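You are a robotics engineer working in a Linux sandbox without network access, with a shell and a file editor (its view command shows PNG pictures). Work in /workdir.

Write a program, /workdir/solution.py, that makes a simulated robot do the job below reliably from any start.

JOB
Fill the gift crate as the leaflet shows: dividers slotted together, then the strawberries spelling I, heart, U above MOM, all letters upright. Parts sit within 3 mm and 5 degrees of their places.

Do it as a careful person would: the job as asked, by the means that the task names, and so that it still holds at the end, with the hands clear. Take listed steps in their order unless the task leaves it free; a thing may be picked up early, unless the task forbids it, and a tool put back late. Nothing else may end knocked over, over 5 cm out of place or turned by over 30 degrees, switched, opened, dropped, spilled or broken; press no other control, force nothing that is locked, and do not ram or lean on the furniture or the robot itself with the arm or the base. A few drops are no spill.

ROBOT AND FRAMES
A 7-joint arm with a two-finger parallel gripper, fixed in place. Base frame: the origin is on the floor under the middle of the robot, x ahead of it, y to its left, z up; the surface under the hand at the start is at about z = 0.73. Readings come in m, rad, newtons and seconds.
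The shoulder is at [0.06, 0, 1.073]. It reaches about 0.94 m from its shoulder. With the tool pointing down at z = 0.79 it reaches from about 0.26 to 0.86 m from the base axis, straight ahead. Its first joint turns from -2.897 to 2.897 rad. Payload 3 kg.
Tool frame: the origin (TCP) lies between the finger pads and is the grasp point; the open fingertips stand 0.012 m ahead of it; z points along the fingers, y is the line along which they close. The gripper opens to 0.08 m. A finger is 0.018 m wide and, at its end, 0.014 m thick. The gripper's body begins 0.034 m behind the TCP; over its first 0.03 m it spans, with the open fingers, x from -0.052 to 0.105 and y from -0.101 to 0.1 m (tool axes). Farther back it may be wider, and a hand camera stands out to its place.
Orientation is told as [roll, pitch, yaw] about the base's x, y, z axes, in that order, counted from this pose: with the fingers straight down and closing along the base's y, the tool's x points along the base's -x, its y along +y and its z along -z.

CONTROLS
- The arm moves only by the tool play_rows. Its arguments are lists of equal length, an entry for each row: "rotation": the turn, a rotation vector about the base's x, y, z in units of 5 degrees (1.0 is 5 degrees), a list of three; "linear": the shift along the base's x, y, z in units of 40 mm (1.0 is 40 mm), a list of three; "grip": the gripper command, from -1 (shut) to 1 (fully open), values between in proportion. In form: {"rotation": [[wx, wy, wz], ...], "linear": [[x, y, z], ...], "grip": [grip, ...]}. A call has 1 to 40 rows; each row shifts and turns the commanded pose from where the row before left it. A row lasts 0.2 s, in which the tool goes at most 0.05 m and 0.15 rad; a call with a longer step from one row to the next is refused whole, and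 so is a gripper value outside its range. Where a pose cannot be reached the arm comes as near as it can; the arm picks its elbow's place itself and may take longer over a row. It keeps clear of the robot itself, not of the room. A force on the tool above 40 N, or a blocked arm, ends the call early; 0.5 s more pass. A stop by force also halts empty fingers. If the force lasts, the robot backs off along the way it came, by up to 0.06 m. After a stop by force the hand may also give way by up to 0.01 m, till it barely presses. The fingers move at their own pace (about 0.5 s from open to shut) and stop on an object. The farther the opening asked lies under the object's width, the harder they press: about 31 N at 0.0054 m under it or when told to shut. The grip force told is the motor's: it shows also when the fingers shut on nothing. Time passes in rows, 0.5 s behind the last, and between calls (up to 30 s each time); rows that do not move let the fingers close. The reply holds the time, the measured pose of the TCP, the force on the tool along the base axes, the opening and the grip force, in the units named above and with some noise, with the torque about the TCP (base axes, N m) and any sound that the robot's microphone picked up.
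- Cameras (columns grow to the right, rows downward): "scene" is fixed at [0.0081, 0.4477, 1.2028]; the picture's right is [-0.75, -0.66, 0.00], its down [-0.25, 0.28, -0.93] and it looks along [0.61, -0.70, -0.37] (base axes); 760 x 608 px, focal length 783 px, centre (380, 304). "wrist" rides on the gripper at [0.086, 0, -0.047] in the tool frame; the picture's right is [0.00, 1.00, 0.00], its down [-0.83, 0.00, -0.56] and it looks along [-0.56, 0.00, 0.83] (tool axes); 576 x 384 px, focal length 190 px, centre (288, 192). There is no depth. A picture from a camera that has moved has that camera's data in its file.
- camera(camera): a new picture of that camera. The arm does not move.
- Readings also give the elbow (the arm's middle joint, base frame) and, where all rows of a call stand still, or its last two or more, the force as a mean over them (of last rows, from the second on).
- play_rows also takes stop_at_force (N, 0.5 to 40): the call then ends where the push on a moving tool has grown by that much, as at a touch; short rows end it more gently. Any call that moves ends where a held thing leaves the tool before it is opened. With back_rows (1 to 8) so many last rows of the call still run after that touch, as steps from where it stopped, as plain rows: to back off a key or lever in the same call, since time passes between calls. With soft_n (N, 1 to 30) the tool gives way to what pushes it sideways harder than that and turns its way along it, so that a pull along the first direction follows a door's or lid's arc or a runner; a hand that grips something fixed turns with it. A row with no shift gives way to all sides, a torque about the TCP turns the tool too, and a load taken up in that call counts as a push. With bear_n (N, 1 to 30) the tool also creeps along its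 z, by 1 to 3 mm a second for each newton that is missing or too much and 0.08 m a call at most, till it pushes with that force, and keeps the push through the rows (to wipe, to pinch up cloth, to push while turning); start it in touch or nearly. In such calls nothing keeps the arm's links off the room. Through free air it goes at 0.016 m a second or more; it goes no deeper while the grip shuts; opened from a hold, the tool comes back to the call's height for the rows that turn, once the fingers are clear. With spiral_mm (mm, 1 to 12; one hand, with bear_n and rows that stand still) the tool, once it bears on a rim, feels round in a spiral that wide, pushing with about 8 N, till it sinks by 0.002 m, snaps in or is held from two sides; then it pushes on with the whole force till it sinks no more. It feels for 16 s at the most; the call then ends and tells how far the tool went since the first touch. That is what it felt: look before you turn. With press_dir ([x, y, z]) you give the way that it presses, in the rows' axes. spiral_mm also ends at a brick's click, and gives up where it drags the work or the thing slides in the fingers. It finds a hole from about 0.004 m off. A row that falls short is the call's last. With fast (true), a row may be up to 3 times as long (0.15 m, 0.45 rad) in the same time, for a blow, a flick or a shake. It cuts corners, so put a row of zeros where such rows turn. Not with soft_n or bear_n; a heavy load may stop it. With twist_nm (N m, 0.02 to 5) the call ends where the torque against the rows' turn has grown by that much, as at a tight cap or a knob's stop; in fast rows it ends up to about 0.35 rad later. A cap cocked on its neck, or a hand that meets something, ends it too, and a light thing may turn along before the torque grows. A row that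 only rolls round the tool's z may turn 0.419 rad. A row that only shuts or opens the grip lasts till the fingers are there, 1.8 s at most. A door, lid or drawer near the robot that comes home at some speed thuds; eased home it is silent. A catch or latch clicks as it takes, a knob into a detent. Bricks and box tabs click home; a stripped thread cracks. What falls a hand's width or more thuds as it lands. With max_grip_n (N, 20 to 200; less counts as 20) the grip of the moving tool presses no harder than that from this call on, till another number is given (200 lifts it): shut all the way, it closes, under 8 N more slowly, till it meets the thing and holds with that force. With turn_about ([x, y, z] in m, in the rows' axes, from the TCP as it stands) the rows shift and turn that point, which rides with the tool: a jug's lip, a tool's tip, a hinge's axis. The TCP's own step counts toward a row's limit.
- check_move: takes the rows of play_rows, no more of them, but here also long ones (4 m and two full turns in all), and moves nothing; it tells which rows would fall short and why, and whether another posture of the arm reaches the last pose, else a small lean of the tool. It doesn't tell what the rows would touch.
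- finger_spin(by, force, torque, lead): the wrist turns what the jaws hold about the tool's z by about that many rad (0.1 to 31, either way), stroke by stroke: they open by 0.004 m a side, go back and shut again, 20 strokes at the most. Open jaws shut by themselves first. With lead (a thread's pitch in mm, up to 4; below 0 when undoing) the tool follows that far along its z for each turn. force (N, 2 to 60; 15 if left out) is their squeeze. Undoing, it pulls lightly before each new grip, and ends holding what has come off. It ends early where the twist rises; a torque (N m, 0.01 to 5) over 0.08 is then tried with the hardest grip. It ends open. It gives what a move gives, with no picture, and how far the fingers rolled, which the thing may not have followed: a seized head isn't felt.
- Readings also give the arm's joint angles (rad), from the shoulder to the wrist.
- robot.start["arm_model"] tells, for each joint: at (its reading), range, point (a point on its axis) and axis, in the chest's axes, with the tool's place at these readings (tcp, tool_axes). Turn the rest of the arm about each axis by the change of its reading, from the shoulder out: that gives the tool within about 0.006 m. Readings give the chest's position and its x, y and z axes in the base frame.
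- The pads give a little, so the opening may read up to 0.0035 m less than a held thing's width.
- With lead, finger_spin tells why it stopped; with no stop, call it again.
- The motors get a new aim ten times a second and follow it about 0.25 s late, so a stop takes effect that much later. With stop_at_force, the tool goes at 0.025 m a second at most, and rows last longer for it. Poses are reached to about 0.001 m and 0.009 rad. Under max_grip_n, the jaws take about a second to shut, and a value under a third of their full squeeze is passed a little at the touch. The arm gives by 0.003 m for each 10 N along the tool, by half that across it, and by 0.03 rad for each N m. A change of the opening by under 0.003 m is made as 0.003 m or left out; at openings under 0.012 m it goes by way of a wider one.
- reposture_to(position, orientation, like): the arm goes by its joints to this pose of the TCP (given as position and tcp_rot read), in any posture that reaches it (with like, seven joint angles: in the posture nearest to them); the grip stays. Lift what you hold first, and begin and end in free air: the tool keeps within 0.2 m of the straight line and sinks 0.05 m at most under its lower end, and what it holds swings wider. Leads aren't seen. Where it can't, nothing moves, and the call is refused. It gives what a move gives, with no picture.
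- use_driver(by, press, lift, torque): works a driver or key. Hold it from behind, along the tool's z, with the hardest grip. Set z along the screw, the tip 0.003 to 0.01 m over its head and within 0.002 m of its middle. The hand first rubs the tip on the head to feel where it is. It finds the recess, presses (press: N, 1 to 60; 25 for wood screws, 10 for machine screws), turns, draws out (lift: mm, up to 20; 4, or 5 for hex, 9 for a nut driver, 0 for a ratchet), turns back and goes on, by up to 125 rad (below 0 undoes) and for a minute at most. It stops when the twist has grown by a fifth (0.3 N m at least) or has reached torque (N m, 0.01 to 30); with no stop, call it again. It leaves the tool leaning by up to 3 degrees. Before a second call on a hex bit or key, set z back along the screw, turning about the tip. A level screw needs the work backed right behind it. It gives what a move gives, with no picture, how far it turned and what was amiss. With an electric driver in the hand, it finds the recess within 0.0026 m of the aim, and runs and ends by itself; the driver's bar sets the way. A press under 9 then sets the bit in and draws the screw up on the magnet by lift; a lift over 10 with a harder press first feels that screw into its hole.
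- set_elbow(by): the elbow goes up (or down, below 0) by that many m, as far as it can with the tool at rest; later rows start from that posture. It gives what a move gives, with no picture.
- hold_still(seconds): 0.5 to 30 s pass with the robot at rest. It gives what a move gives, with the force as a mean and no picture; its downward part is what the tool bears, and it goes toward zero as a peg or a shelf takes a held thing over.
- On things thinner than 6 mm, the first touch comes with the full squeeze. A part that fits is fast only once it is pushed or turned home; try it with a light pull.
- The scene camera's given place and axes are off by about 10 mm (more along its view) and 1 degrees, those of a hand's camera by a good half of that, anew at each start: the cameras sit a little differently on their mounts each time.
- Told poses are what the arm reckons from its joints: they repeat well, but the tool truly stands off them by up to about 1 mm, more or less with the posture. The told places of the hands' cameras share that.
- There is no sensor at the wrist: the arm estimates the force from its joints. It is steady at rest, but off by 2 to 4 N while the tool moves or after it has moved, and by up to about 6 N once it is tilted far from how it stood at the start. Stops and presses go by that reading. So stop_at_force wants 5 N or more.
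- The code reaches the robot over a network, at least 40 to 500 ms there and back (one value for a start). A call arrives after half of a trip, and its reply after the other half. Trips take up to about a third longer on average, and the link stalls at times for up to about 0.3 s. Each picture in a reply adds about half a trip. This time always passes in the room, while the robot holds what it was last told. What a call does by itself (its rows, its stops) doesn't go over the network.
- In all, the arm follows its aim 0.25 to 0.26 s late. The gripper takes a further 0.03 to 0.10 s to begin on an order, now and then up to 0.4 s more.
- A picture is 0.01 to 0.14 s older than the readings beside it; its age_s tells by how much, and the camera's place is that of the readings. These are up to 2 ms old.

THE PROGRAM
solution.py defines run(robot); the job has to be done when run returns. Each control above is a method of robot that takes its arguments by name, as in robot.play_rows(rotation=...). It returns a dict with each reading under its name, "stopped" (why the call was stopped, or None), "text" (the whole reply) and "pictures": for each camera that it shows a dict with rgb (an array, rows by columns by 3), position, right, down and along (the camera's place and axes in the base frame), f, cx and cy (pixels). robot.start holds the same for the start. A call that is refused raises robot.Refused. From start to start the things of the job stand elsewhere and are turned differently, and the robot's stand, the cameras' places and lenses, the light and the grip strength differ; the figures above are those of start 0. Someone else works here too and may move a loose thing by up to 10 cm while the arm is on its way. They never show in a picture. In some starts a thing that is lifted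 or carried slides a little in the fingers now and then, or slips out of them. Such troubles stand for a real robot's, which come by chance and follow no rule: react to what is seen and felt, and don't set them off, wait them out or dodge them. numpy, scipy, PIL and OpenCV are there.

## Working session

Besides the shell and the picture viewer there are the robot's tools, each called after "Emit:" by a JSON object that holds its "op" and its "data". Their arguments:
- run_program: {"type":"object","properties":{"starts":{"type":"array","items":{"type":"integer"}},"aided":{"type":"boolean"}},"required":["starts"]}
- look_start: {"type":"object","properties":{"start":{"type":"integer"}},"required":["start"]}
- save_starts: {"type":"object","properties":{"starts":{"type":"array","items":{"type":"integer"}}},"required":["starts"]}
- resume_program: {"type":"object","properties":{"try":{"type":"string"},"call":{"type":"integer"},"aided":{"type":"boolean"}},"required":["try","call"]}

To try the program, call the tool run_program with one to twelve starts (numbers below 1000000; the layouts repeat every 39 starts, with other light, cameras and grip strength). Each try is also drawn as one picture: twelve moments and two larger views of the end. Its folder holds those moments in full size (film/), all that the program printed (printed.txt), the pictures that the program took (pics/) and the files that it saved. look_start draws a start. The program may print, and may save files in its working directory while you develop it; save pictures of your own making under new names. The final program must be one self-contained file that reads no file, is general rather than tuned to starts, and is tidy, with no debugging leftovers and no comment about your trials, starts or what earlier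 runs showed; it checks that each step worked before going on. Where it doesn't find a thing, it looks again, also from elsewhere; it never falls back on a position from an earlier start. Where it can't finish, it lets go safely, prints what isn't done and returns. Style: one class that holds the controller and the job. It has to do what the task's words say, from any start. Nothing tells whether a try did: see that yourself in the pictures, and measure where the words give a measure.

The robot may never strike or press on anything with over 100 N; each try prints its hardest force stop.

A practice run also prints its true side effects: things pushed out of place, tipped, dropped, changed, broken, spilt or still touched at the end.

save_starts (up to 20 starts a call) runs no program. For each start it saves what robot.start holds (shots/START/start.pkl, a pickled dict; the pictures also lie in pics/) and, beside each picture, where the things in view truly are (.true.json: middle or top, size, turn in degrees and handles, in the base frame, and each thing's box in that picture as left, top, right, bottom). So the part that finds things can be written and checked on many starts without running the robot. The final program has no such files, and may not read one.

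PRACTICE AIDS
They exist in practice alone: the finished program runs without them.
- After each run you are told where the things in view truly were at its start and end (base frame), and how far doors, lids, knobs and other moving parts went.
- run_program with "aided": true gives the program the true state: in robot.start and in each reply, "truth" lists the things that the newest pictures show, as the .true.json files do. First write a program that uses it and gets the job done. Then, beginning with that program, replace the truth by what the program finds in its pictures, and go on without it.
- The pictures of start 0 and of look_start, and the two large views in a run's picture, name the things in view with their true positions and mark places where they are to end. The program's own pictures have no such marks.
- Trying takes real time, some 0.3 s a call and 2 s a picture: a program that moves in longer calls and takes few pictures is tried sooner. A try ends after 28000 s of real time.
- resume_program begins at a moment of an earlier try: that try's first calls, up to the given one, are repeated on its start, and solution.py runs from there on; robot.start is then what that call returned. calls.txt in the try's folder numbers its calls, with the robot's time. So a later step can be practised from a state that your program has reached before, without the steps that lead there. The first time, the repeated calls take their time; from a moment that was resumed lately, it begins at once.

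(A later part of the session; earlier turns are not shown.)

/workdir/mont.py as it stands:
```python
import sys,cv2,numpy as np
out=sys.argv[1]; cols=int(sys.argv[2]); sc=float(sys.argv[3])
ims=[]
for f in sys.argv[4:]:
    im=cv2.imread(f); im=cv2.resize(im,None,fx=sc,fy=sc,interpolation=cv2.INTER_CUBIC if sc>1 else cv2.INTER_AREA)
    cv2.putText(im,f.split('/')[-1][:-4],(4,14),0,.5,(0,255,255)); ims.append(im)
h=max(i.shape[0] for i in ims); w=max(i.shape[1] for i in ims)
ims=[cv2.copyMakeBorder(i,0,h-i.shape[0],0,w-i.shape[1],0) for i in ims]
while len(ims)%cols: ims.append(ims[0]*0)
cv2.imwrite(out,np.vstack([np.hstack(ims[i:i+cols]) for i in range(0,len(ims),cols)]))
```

View /workdir/v/a.png

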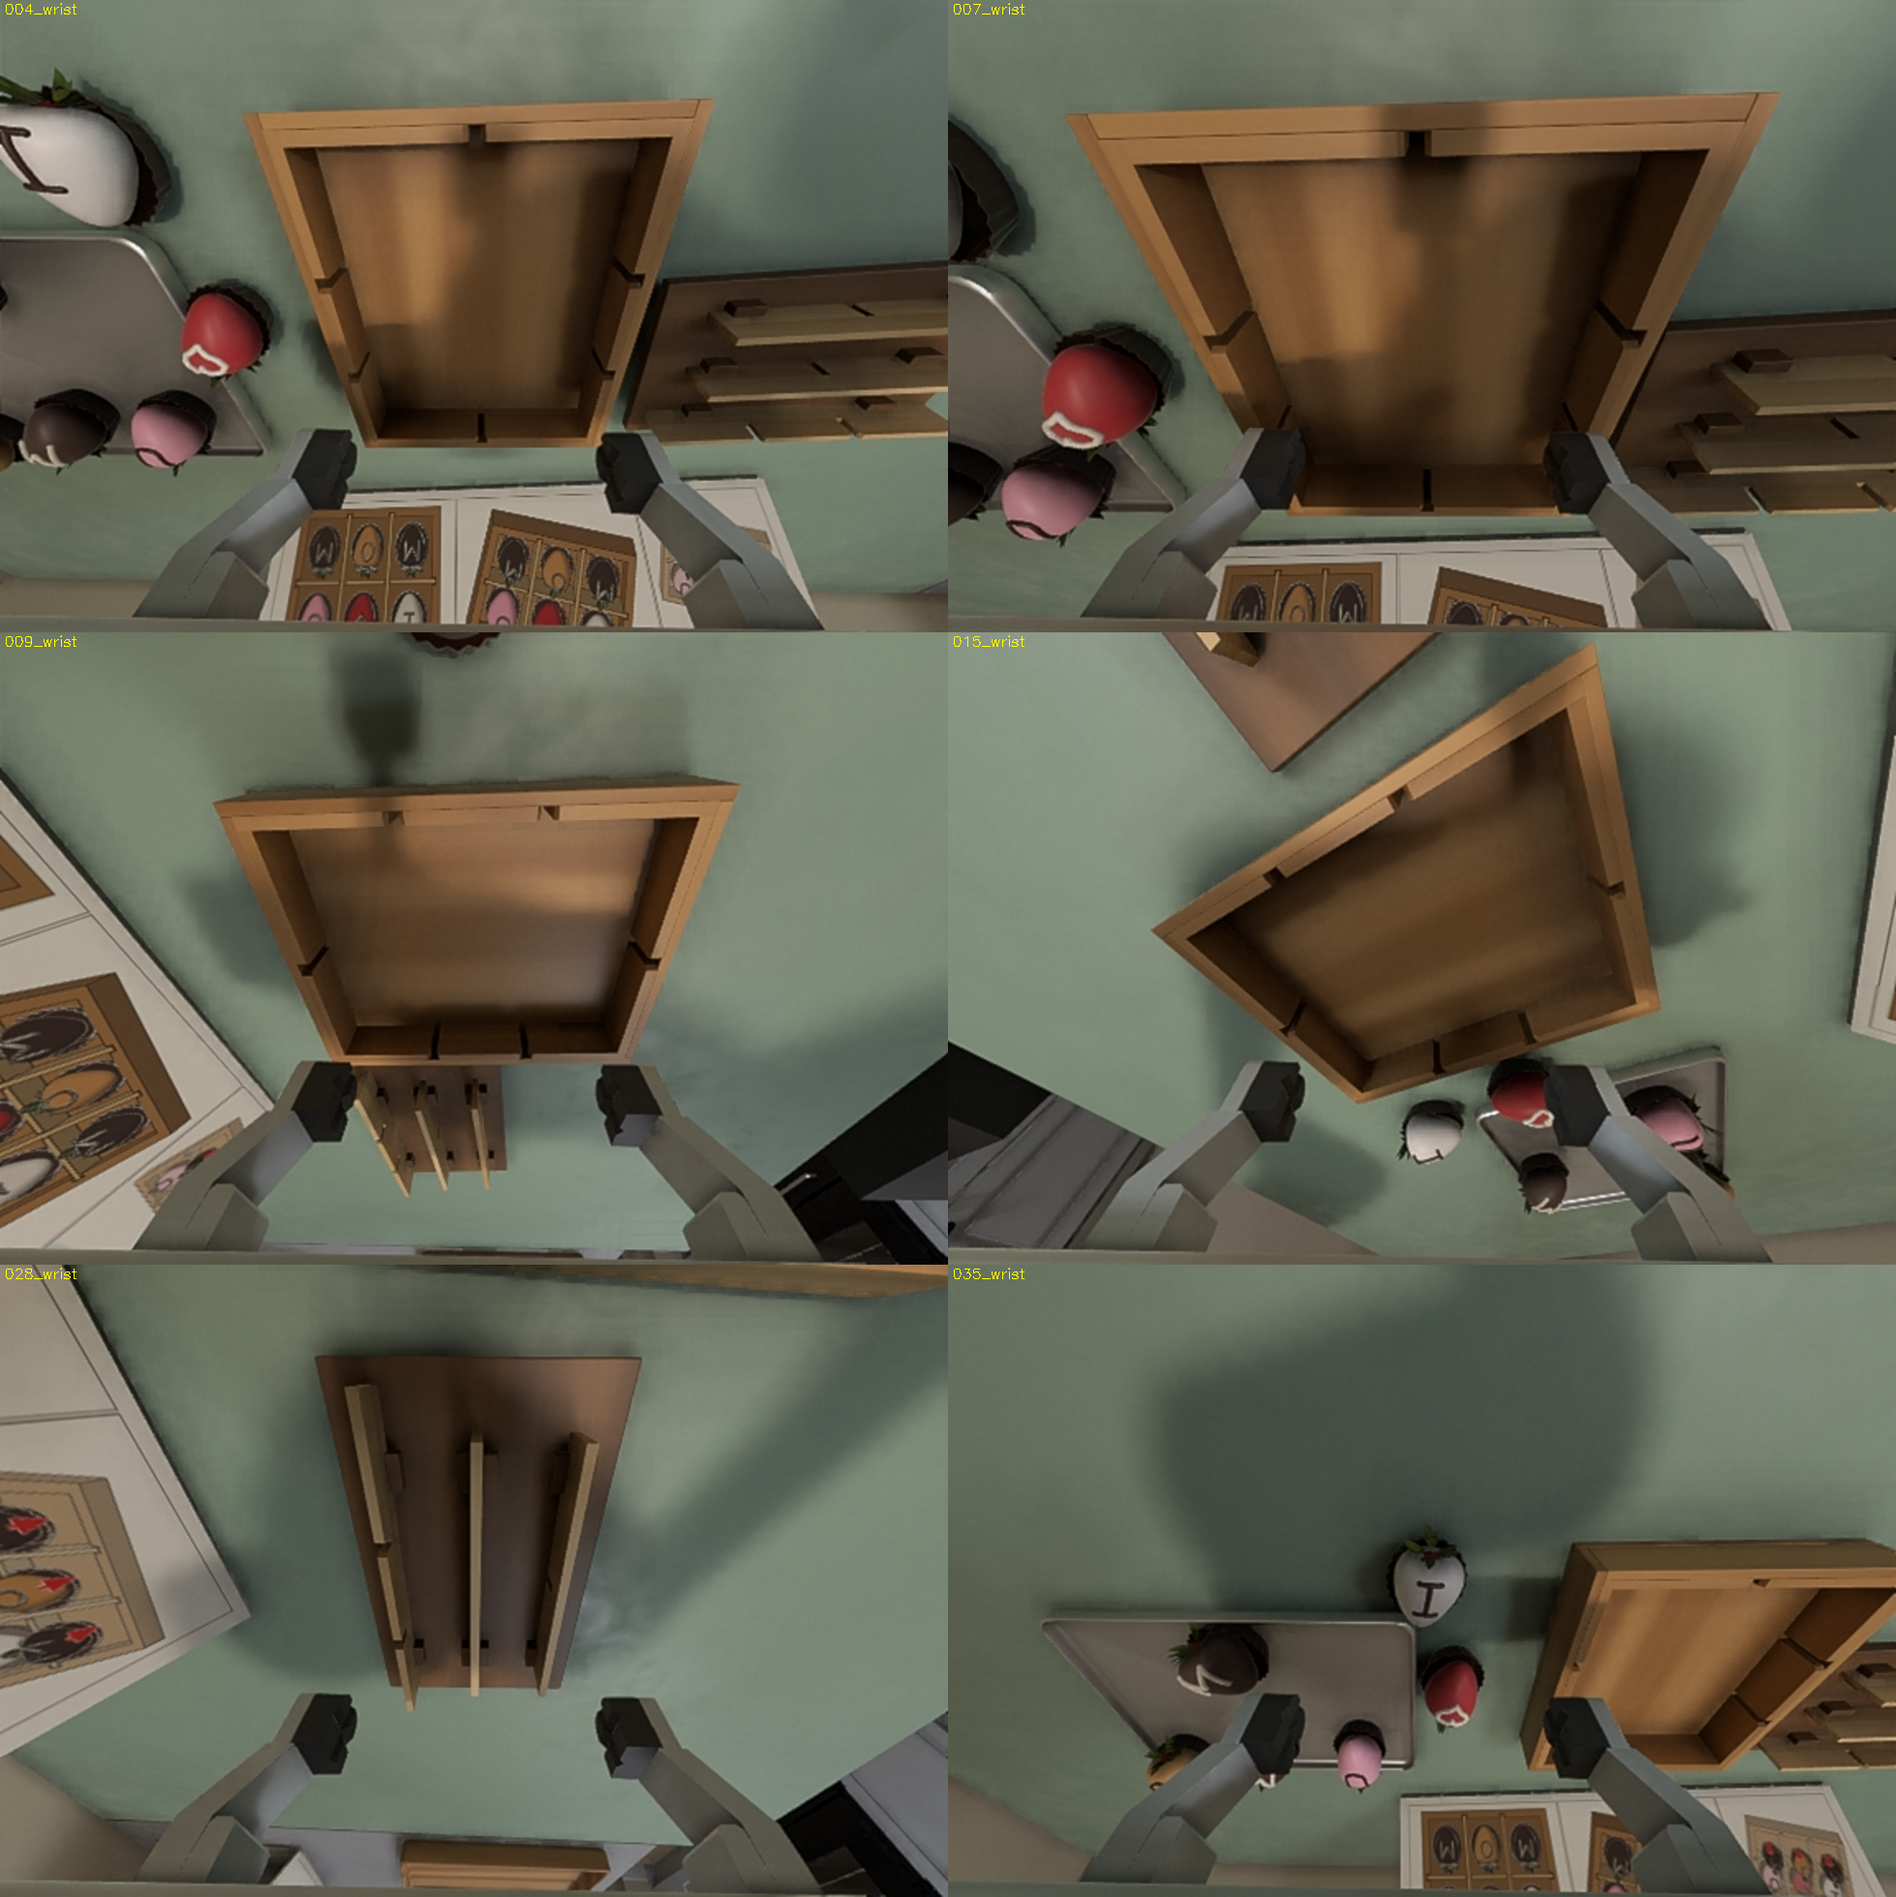

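View /workdir/v/b.png

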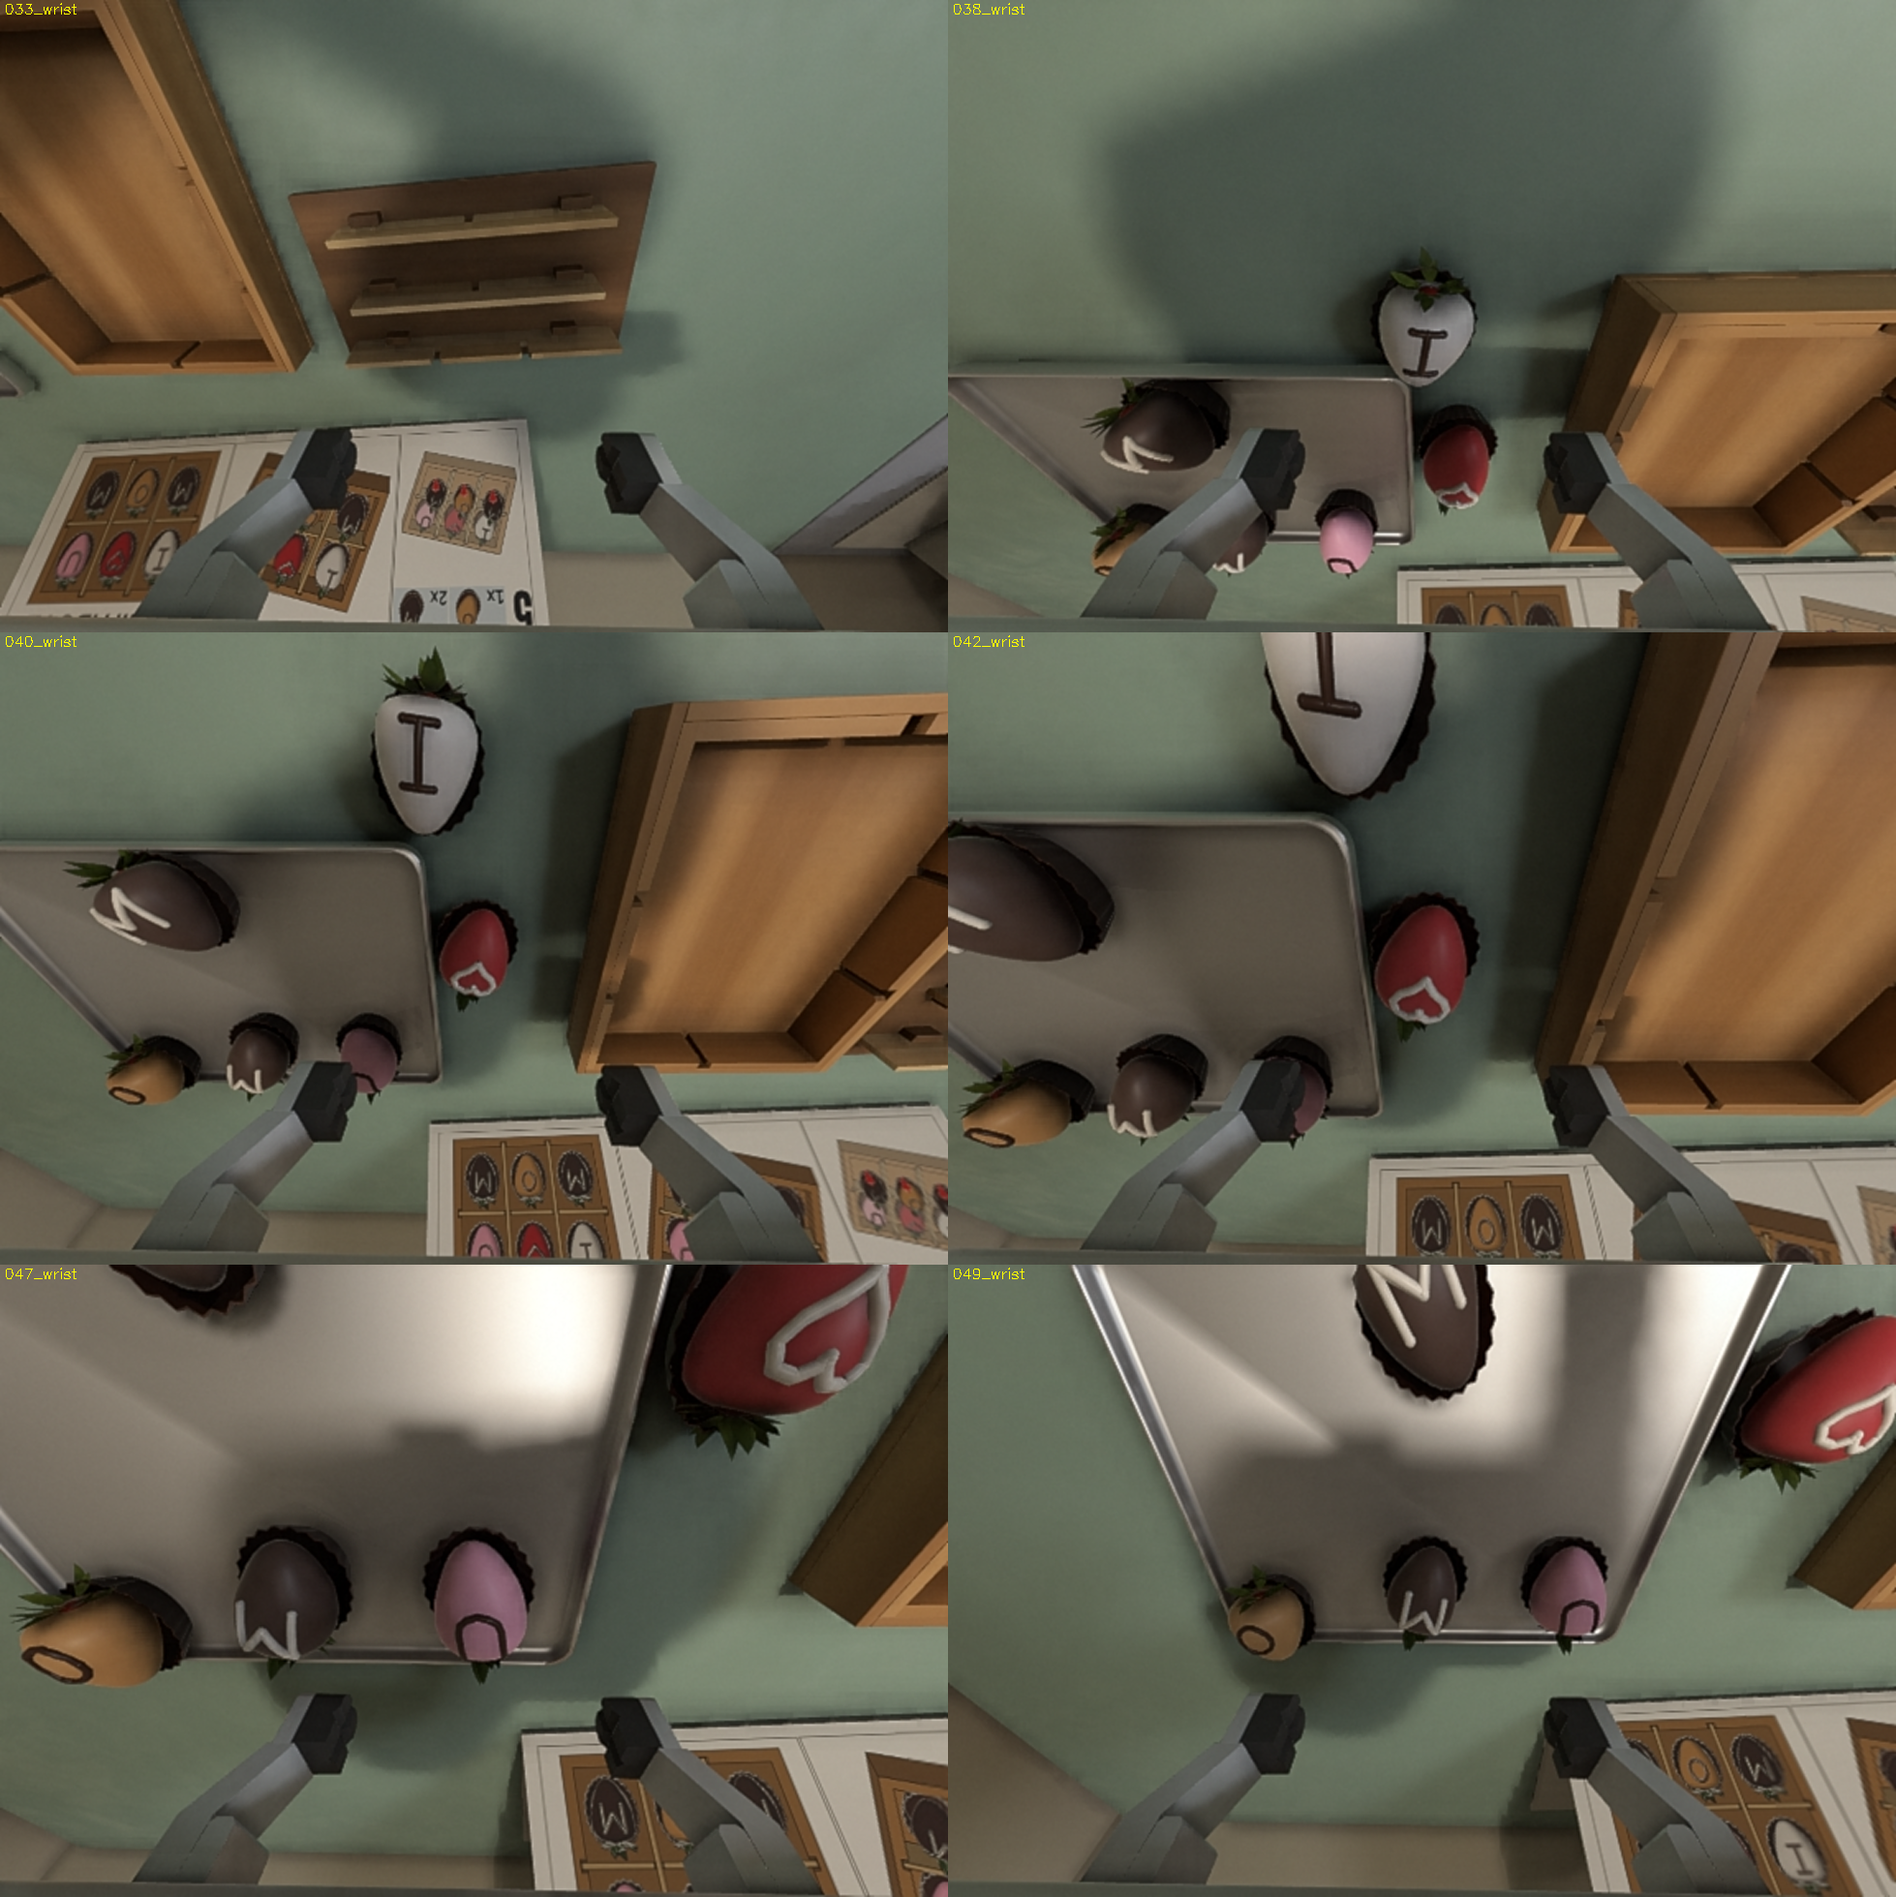

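```bash
cd /workdir; python3 -c "
import cv2,numpy as np
P='runs/004_start0/pics/'
def cr(n,x,y,w=70,h=50,s=9):
    im=cv2.imread(P+n+'_wrist.png')[y:y+h,x:x+w]; im=(255*(im/255.)**.7).astype(np.uint8)
    return cv2.resize(im,None,fx=s,fy=s,interpolation=cv2.INTER_CUBIC)
a=[cr('007',250,55),cr('007',140,175),cr('007',375,175),cr('012',190,40),cr('012',330,40),cr('012',250,270),cr('030',250,40),cr('030',150,170),cr('025',250,190)]
cv2.imwrite('v/a.png',np.vstack([np.hstack(a[i:i+3]) for i in (0,3,6)]))
"
python3 mont.py v/b.png 4 0.85 shots/{1,2,3,4,5,6,7,8,9,10,11,12,13,14,15,16}/pics/000_wrist.png;P=runs/004_start0/pics; python3 mont.py v/c.png 2 1.7 $P/012_wrist.png $P/030_wrist.png $P/025_wrist.png $P/023_wrist.png
```

```text
(no output)
```

View /workdir/v/a.png

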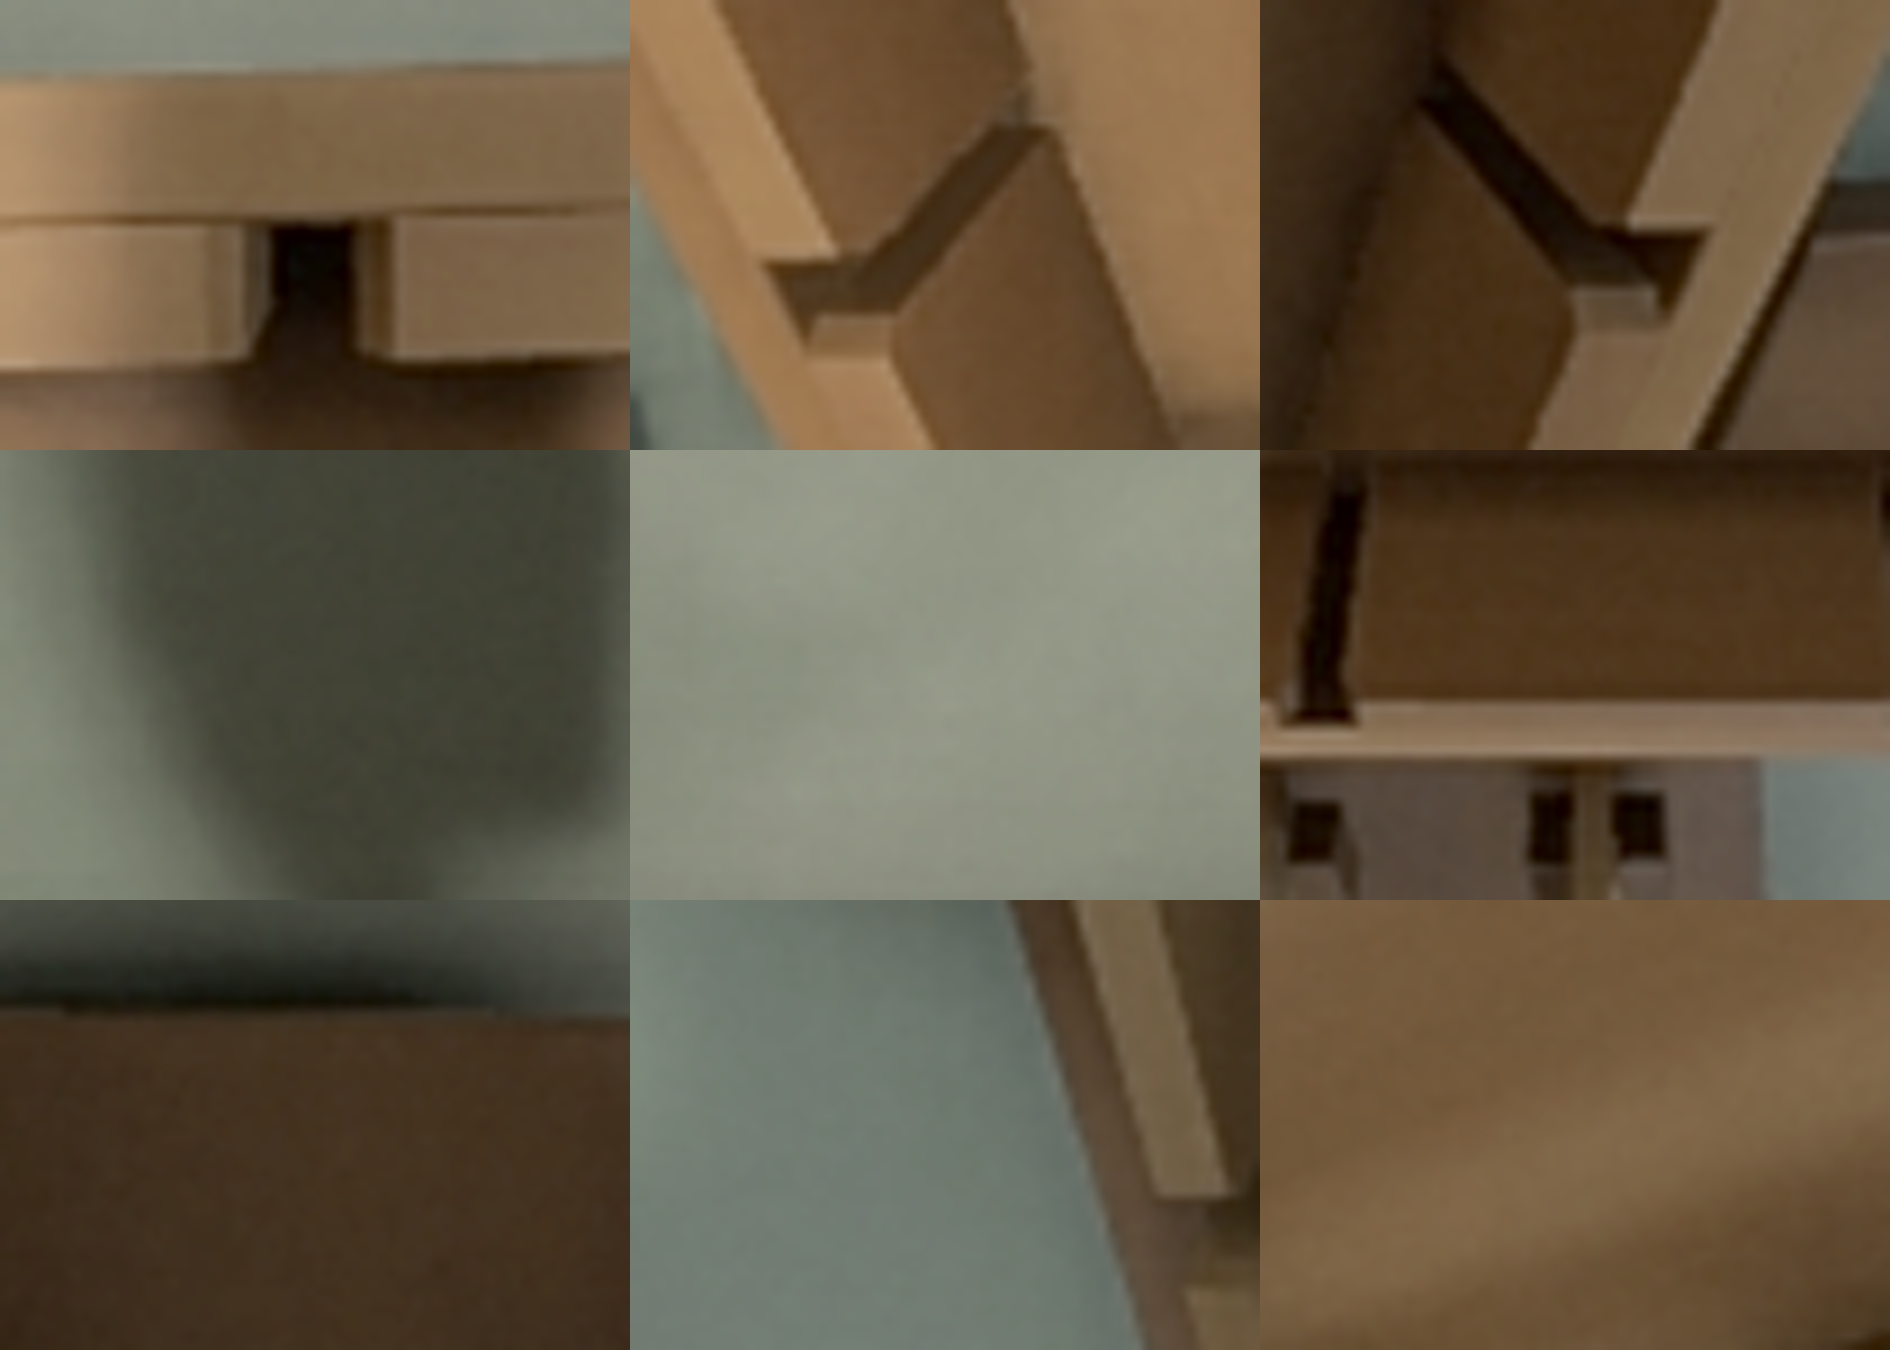

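View /workdir/v/b.png

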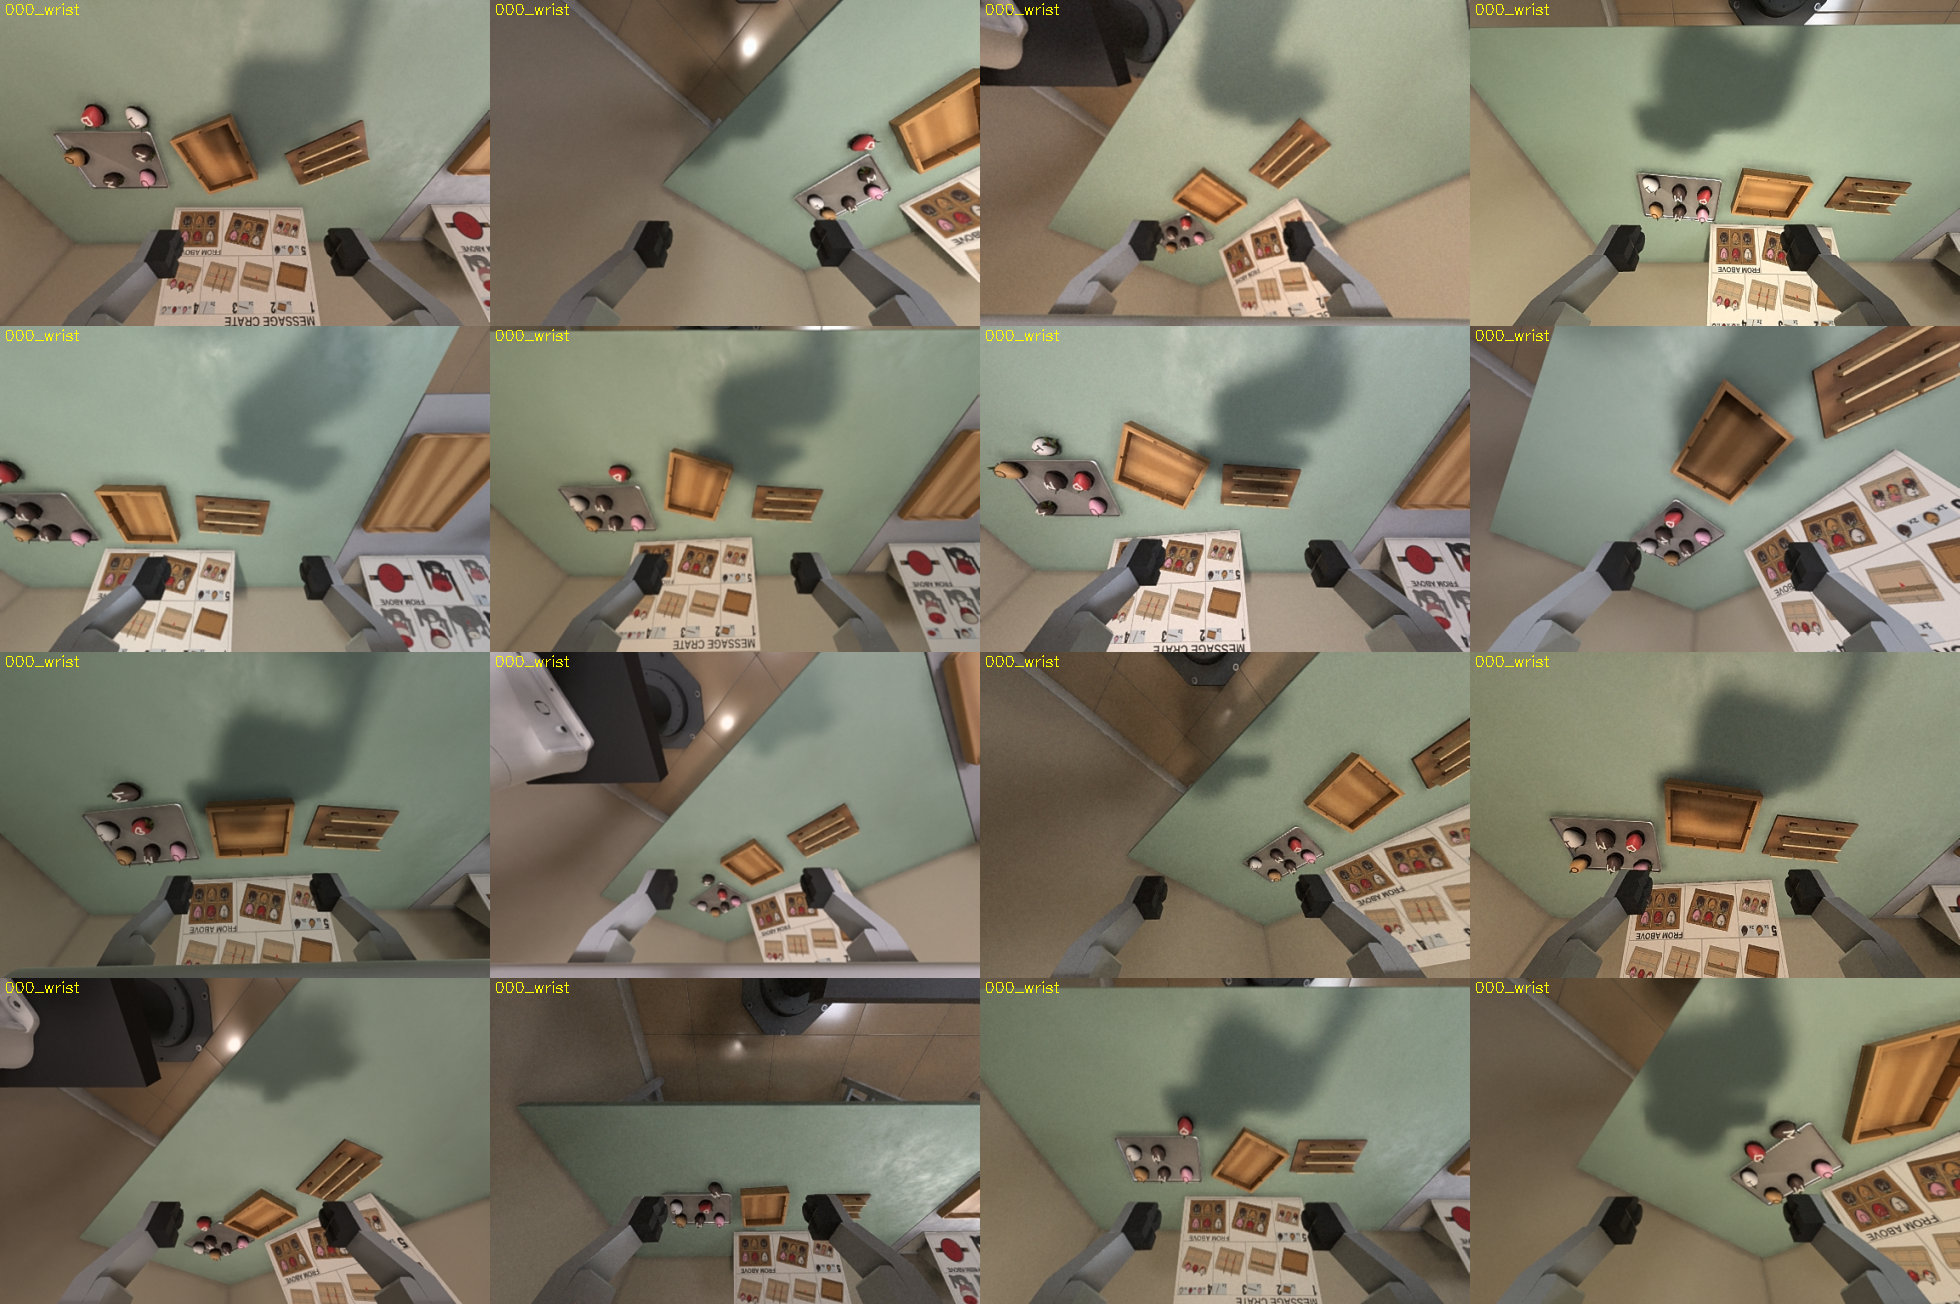

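```bash
cd /workdir; cat > base.py <<'E'
import numpy as np, pickle, time
from scipy.spatial.transform import Rotation as Rot
R0=np.diag([-1.,1,-1])
def Rz(a): return Rot.from_rotvec([0,0,a]).as_matrix()
def Ry(a): return Rot.from_rotvec([0,a,0]).as_matrix()
def Rx(a): return Rot.from_rotvec([a,0,0]).as_matrix()
D=np.radians
class B:
    def __init__(s,robot):
        s.r=robot; s.last=robot.start; s.g=1.; s.log=[('start',robot.start)]; s.truth=robot.start.get('truth')
        s.cp,s.cR=s.pose()
    def pose(s):
        return np.array(s.last['position']), Rot.from_euler('xyz',s.last['tcp_rot']).as_matrix()@R0
    def rec(s,tag,r):
        s.last=r if 'position' in r else s.last
        s.log.append((tag,r)); 
        if r.get('truth'): s.truth=r['truth']
        return r
    def go(s,p,R=None,g=None,v=0.04,w=0.14,hold=0,tag='go',**kw):
        if g is not None: s.g=g
        if R is None: R=s.cR
        p=np.array(p,float); p0,Ra=s.cp,s.cR; d=p-p0; rv=Rot.from_matrix(R@Ra.T).as_rotvec()
        n=max(1,int(np.ceil(max(np.linalg.norm(d)/v,np.linalg.norm(rv)/w))))
        n=min(n,40-hold)
        r=s.r.play_rows(rotation=[list(rv/n/np.radians(5))]*n+[[0,0,0]]*hold,linear=[list(d/n/.04)]*n+[[0,0,0]]*hold,grip=[s.g]*(n+hold),**kw)
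        s.rec(tag,r)
        p1,R1=s.pose(); s.cp,s.cR=p,R
        if r['stopped'] or 'out of reach' in r['text']: s.cp,s.cR=p1,R1; print(r['text'].split('\n')[0])
        print(tag,'t',r['time'],'p',np.round(p,4),'err',np.round((p1-p)*1e3,2),np.round(np.degrees(Rot.from_matrix(R1@R.T).as_rotvec()),2),'F',r['force'],'w',r['grip_width'],r['gripper_force'],r['stopped'])
        return r
    def cam(s,c='wrist',tag='cam'):
        return s.rec(tag,s.r.camera(camera=c))
    def save(s):
        pickle.dump(s.log,open('log.pkl','wb'))
E
cat base.py > solution.py; cat >> solution.py <<'E'
def run(robot):
    b=B(robot); T=robot.start['truth']; print(T[0])
    f=lambda n:[t for t in T if n in t['name']]
    c=np.array(f('gift crate')[0]['centre']); 
    b.go([c[0],c[1],0.86],R0)
    for k in range(3): b.go(b.cp,tag='still')
    for k in range(4): b.go(b.cp+[0.0003,0,0],tag='stepx')
    for k in range(4): b.go(b.cp,Rz(D(.2))@b.cR,tag='stepyaw')
    def view(c,yaw,z,fwd=0,pitch=0,roll=0,tag='cam'):
        R=Rz(D(yaw))@Ry(D(pitch))@Rx(D(roll))@R0
        b.go(np.array([c[0],c[1],z])+Rz(D(yaw))@[fwd,0,0],R,hold=1); b.cam(tag=tag)
    for a in [(0,.81,0),(-45,.82,0),(-90,.80,0),(-90,.87,0.03),(-135,.82,0),(-45,.85,0.03,25),(0,.83,-0.05,-25),(45,.82,0),(90,.80,0),(135,.82,0),(90,.86,0,0,20),(0,.9,0.04,25)]:
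        view(c,*a,tag='crate')
    c=np.array(f('divider rack')[0]['centre']); 
    for a in [(5,.79,-.05),(5,.79,0.0),(5,.79,0.04),(50,.80,0),(95,.79,0.0),(95,.79,0.05),(0,.85,0.0),(-85,.79,0.0),(0,.85,0)]:
        view(c,*a,tag='rack')
    view([.72,-.2],0,.87,0,-30,tag='leaf')
    view([.75,-.2],0,.84,0,-25,tag='leaf')
    view([.6,-.2],0,.86)
    for k,t in enumerate(f('straw')):
        c=t['centre']
        if k==4:
            for a in [(-30,.80,-.02,-10),(-30,.82,.03,-20),(-100,.80,0,0,15),(-100,.80,0.05,0,15),(30,.80,0.02,-10,-15),(30,.80,0.06,-10,-15),(-30,.83,-.05)]:
                view(c,*a,tag='berry%d'%k)
            continue
        L=[(-30,.795,-.03),(-30,.795,0.02),(-110,.795,0),(-110,.795,0.06),(-30,.80,0.0),(50,.795,0.0),(50,.795,0.06),(-30,.82,0)]
        if k==0: L=[(-7,.79,-.06),(-7,.79,0),(-7,.79,.06),(-7,.81,.086),(-52,.79,0),(-97,.79,-.06),(-97,.79,0),(-97,.79,.05),(-150,.79,0),(-30,.79,0),(38,.79,0),(83,.79,-.06),(83,.79,0),(83,.79,.05),(125,.79,0.02),(0,.82,0)]
        for a in L: view(c,*a,tag='berry%d'%k)
    c=np.array(f('white')[0]['centre']); R=Rz(D(-7))@R0
    b.go([c[0],c[1],.80],R,g=.3)
    for z in (.776,.772,.768,.764,.760):
        b.go([c[0],c[1],z],R,g=.3,v=.01); b.cam(tag='pre')
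        b.go(b.cp,g=-1,max_grip_n=20,hold=4,tag='shut'); b.cam(tag='held'); print([t for t in b.truth if 'white' in t['name']])
        b.go(b.cp,g=.3,hold=2)
    b.go([c[0],c[1],.85],R,g=.3)
    b.save()
E
```

```text
(no output)
```

Emit:
{"op": "run_program", "data": {"starts": [0], "aided": true}}

```text
start 0: the program ran to its end; ended at 266 s after 197 calls; force stops 0; side effects: none; picture: runs/005_start0/film.png
truly, at the start (base frame, m): gift crate middle [0.587, -0.119, 0.745], turned 2.0 degrees; long divider middle [0.663, 0.081, 0.75], turned -85.0 degrees; short divider middle [0.583, 0.075, 0.75], turned -85.0 degrees; short divider middle [0.623, 0.078, 0.75], turned -85.0 degrees; white letter strawberry middle [0.514, -0.274, 0.749], turned 83.0 degrees; red heart strawberry middle [0.597, -0.255, 0.749], turned -101.0 degrees; pink letter strawberry middle [0.678, -0.325, 0.752], turned -82.0 degrees; brown letter strawberry middle [0.678, -0.395, 0.753], turned -102.0 degrees; beige letter strawberry middle [0.699, -0.477, 0.753], turned 94.0 degrees; brown letter strawberry middle [0.57, -0.396, 0.753], turned 121.0 degrees; baking tray middle [0.636, -0.395, 0.735], turned -90.0 degrees; divider rack middle [0.623, 0.078, 0.738], turned -85.0 degrees; crate leaflet middle [0.871, -0.078, 0.863], turned -84.0 degrees
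truly, at the end (base frame, m): gift crate middle [0.587, -0.119, 0.745], turned 2.0 degrees; long divider middle [0.663, 0.081, 0.75], turned -85.0 degrees; short divider middle [0.583, 0.075, 0.75], turned -85.0 degrees; short divider middle [0.623, 0.078, 0.75], turned -85.0 degrees; white letter strawberry middle [0.511, -0.275, 0.749], turned 84.0 degrees; red heart strawberry middle [0.597, -0.255, 0.749], turned -101.0 degrees; pink letter strawberry middle [0.678, -0.325, 0.752], turned -82.0 degrees; brown letter strawberry middle [0.678, -0.395, 0.753], turned -102.0 degrees; beige letter strawberry middle [0.699, -0.477, 0.753], turned 94.0 degrees; brown letter strawberry middle [0.57, -0.396, 0.753], turned 121.0 degrees; baking tray middle [0.636, -0.395, 0.735], turned -90.0 degrees; divider rack middle [0.623, 0.078, 0.738], turned -85.0 degrees; crate leaflet middle [0.871, -0.078, 0.863], turned -84.0 degrees
 -0.1, 4.2] w 0.0002 1.3 None
[{'name': 'white letter strawberry', 'centre': [0.514, -0.276, 0.749], 'size': [0.042, 0.054, 0.038], 'yaw': 83.0, 'tilt': 0, 'foot_top_z': [0.73, 0.768]}]
go t 236.8 p [ 0.514 -0.274  0.776] err [ 1.8 -1.6  4.1] [-0.01 -0.11 -0.28] F [0.5, -0.3, -0.6] w 0.0524 0.1 None
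go t 237.8 p [ 0.514 -0.274  0.772] err [ 2.3 -1.7  2.1] [-0.01 -0.11 -0.28] F [0.6, 0.2, 1.0] w 0.0524 0.1 None
shut t 241.9 p [ 0.514 -0.274  0.772] err [ 3.3 -2.3  7.2] [-0.15 -0.27  0.01] F [0.2, 1.7, 12.0] w 0.0 23.8 None
[{'name': 'white letter strawberry', 'centre': [0.513, -0.275, 0.749], 'size': [0.042, 0.054, 0.038], 'yaw': 80.0, 'tilt': 0, 'foot_top_z': [0.73, 0.768]}]
go t 244.9 p [ 0.514 -0.274  0.772] err [ 3.3 -2.2  7.9] [-0.14 -0.21  0.12] F [0.7, 0.8, -1.4] w 0.0517 0.1 None
go t 245.9 p [ 0.514 -0.274  0.768] err [ 2.  -2.2  1.7] [-0.14 -0.21  0.12] F [0.1, 0.6, 0.1] w 0.0517 0.0 None
time: 250.0
shut t 250.0 p [ 0.514 -0.274  0.768] err [ 5.1 -3.  11.5] [-0.36 -0.59 -0.11] F [0.7, 2.3, 2.3] w 0.0 8.6 stopped in row 1: the held thing left the tool; the commanded pose is now the measured one
[{'name': 'white letter strawberry', 'centre': [0.511, -0.275, 0.749], 'size': [0.042, 0.054, 0.038], 'yaw': 85.0, 'tilt': 0, 'foot_top_z': [0.73, 0.768]}]
go t 252.1 p [ 0.5191 -0.277   0.7795] err [-0.6  0.1 -1.7] [0. 0. 0.] F [0.6, 0.9, 0.0] w 0.0518 0.1 None
go t 253.3 p [ 0.514 -0.274  0.764] err [-0.3 -0.8 -0.9] [-0.03 -0.23 -0.1 ] F [-0.1, 0.7, -0.6] w 0.0518 0.0 None
shut t 256.4 p [ 0.514 -0.274  0.764] err [-0.3 -0.8 -0.8] [-0.03 -0.23 -0.1 ] F [-0.1, 0.6, -0.7] w 0.032 18.6 None
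[{'name': 'white letter strawberry', 'centre': [0.511, -0.275, 0.749], 'size': [0.042, 0.054, 0.038], 'yaw': 84.0, 'tilt': 0, 'foot_top_z': [0.73, 0.768]}]
go t 258.6 p [ 0.514 -0.274  0.764] err [-0.3 -0.8 -0.8] [-0.03 -0.23 -0.1 ] F [-0.1, 0.6, -0.7] w 0.052 0.1 None
go t 259.6 p [ 0.514 -0.274  0.76 ] err [-0.2 -1.  -0.9] [-0.03 -0.23 -0.1 ] F [0.2, 0.3, -0.9] w 0.052 0.1 None
shut t 262.5 p [ 0.514 -0.274  0.76 ] err [-0.1 -0.7 -0.8] [-0.03 -0.23 -0.1 ] F [0.1, 0.3, -0.8] w 0.0324 17.4 None
[{'name': 'white letter strawberry', 'centre': [0.511, -0.275, 0.749], 'size': [0.042, 0.054, 0.038], 'yaw': 84.0, 'tilt': 0, 'foot_top_z': [0.73, 0.768]}]
go t 264.5 p [ 0.514 -0.274  0.76 ] err [-0.1 -0.8 -0.8] [-0.03 -0.23 -0.1 ] F [0.1, 0.2, -0.9] w 0.0524 0.1 None
go t 265.9 p [ 0.514 -0.274  0.85 ] err [-0.6 -0.4 -0.8] [-0.04 -0.28 -0.1 ] F [2.3, 0.9, -0.7] w 0.0524 0.2 None
```

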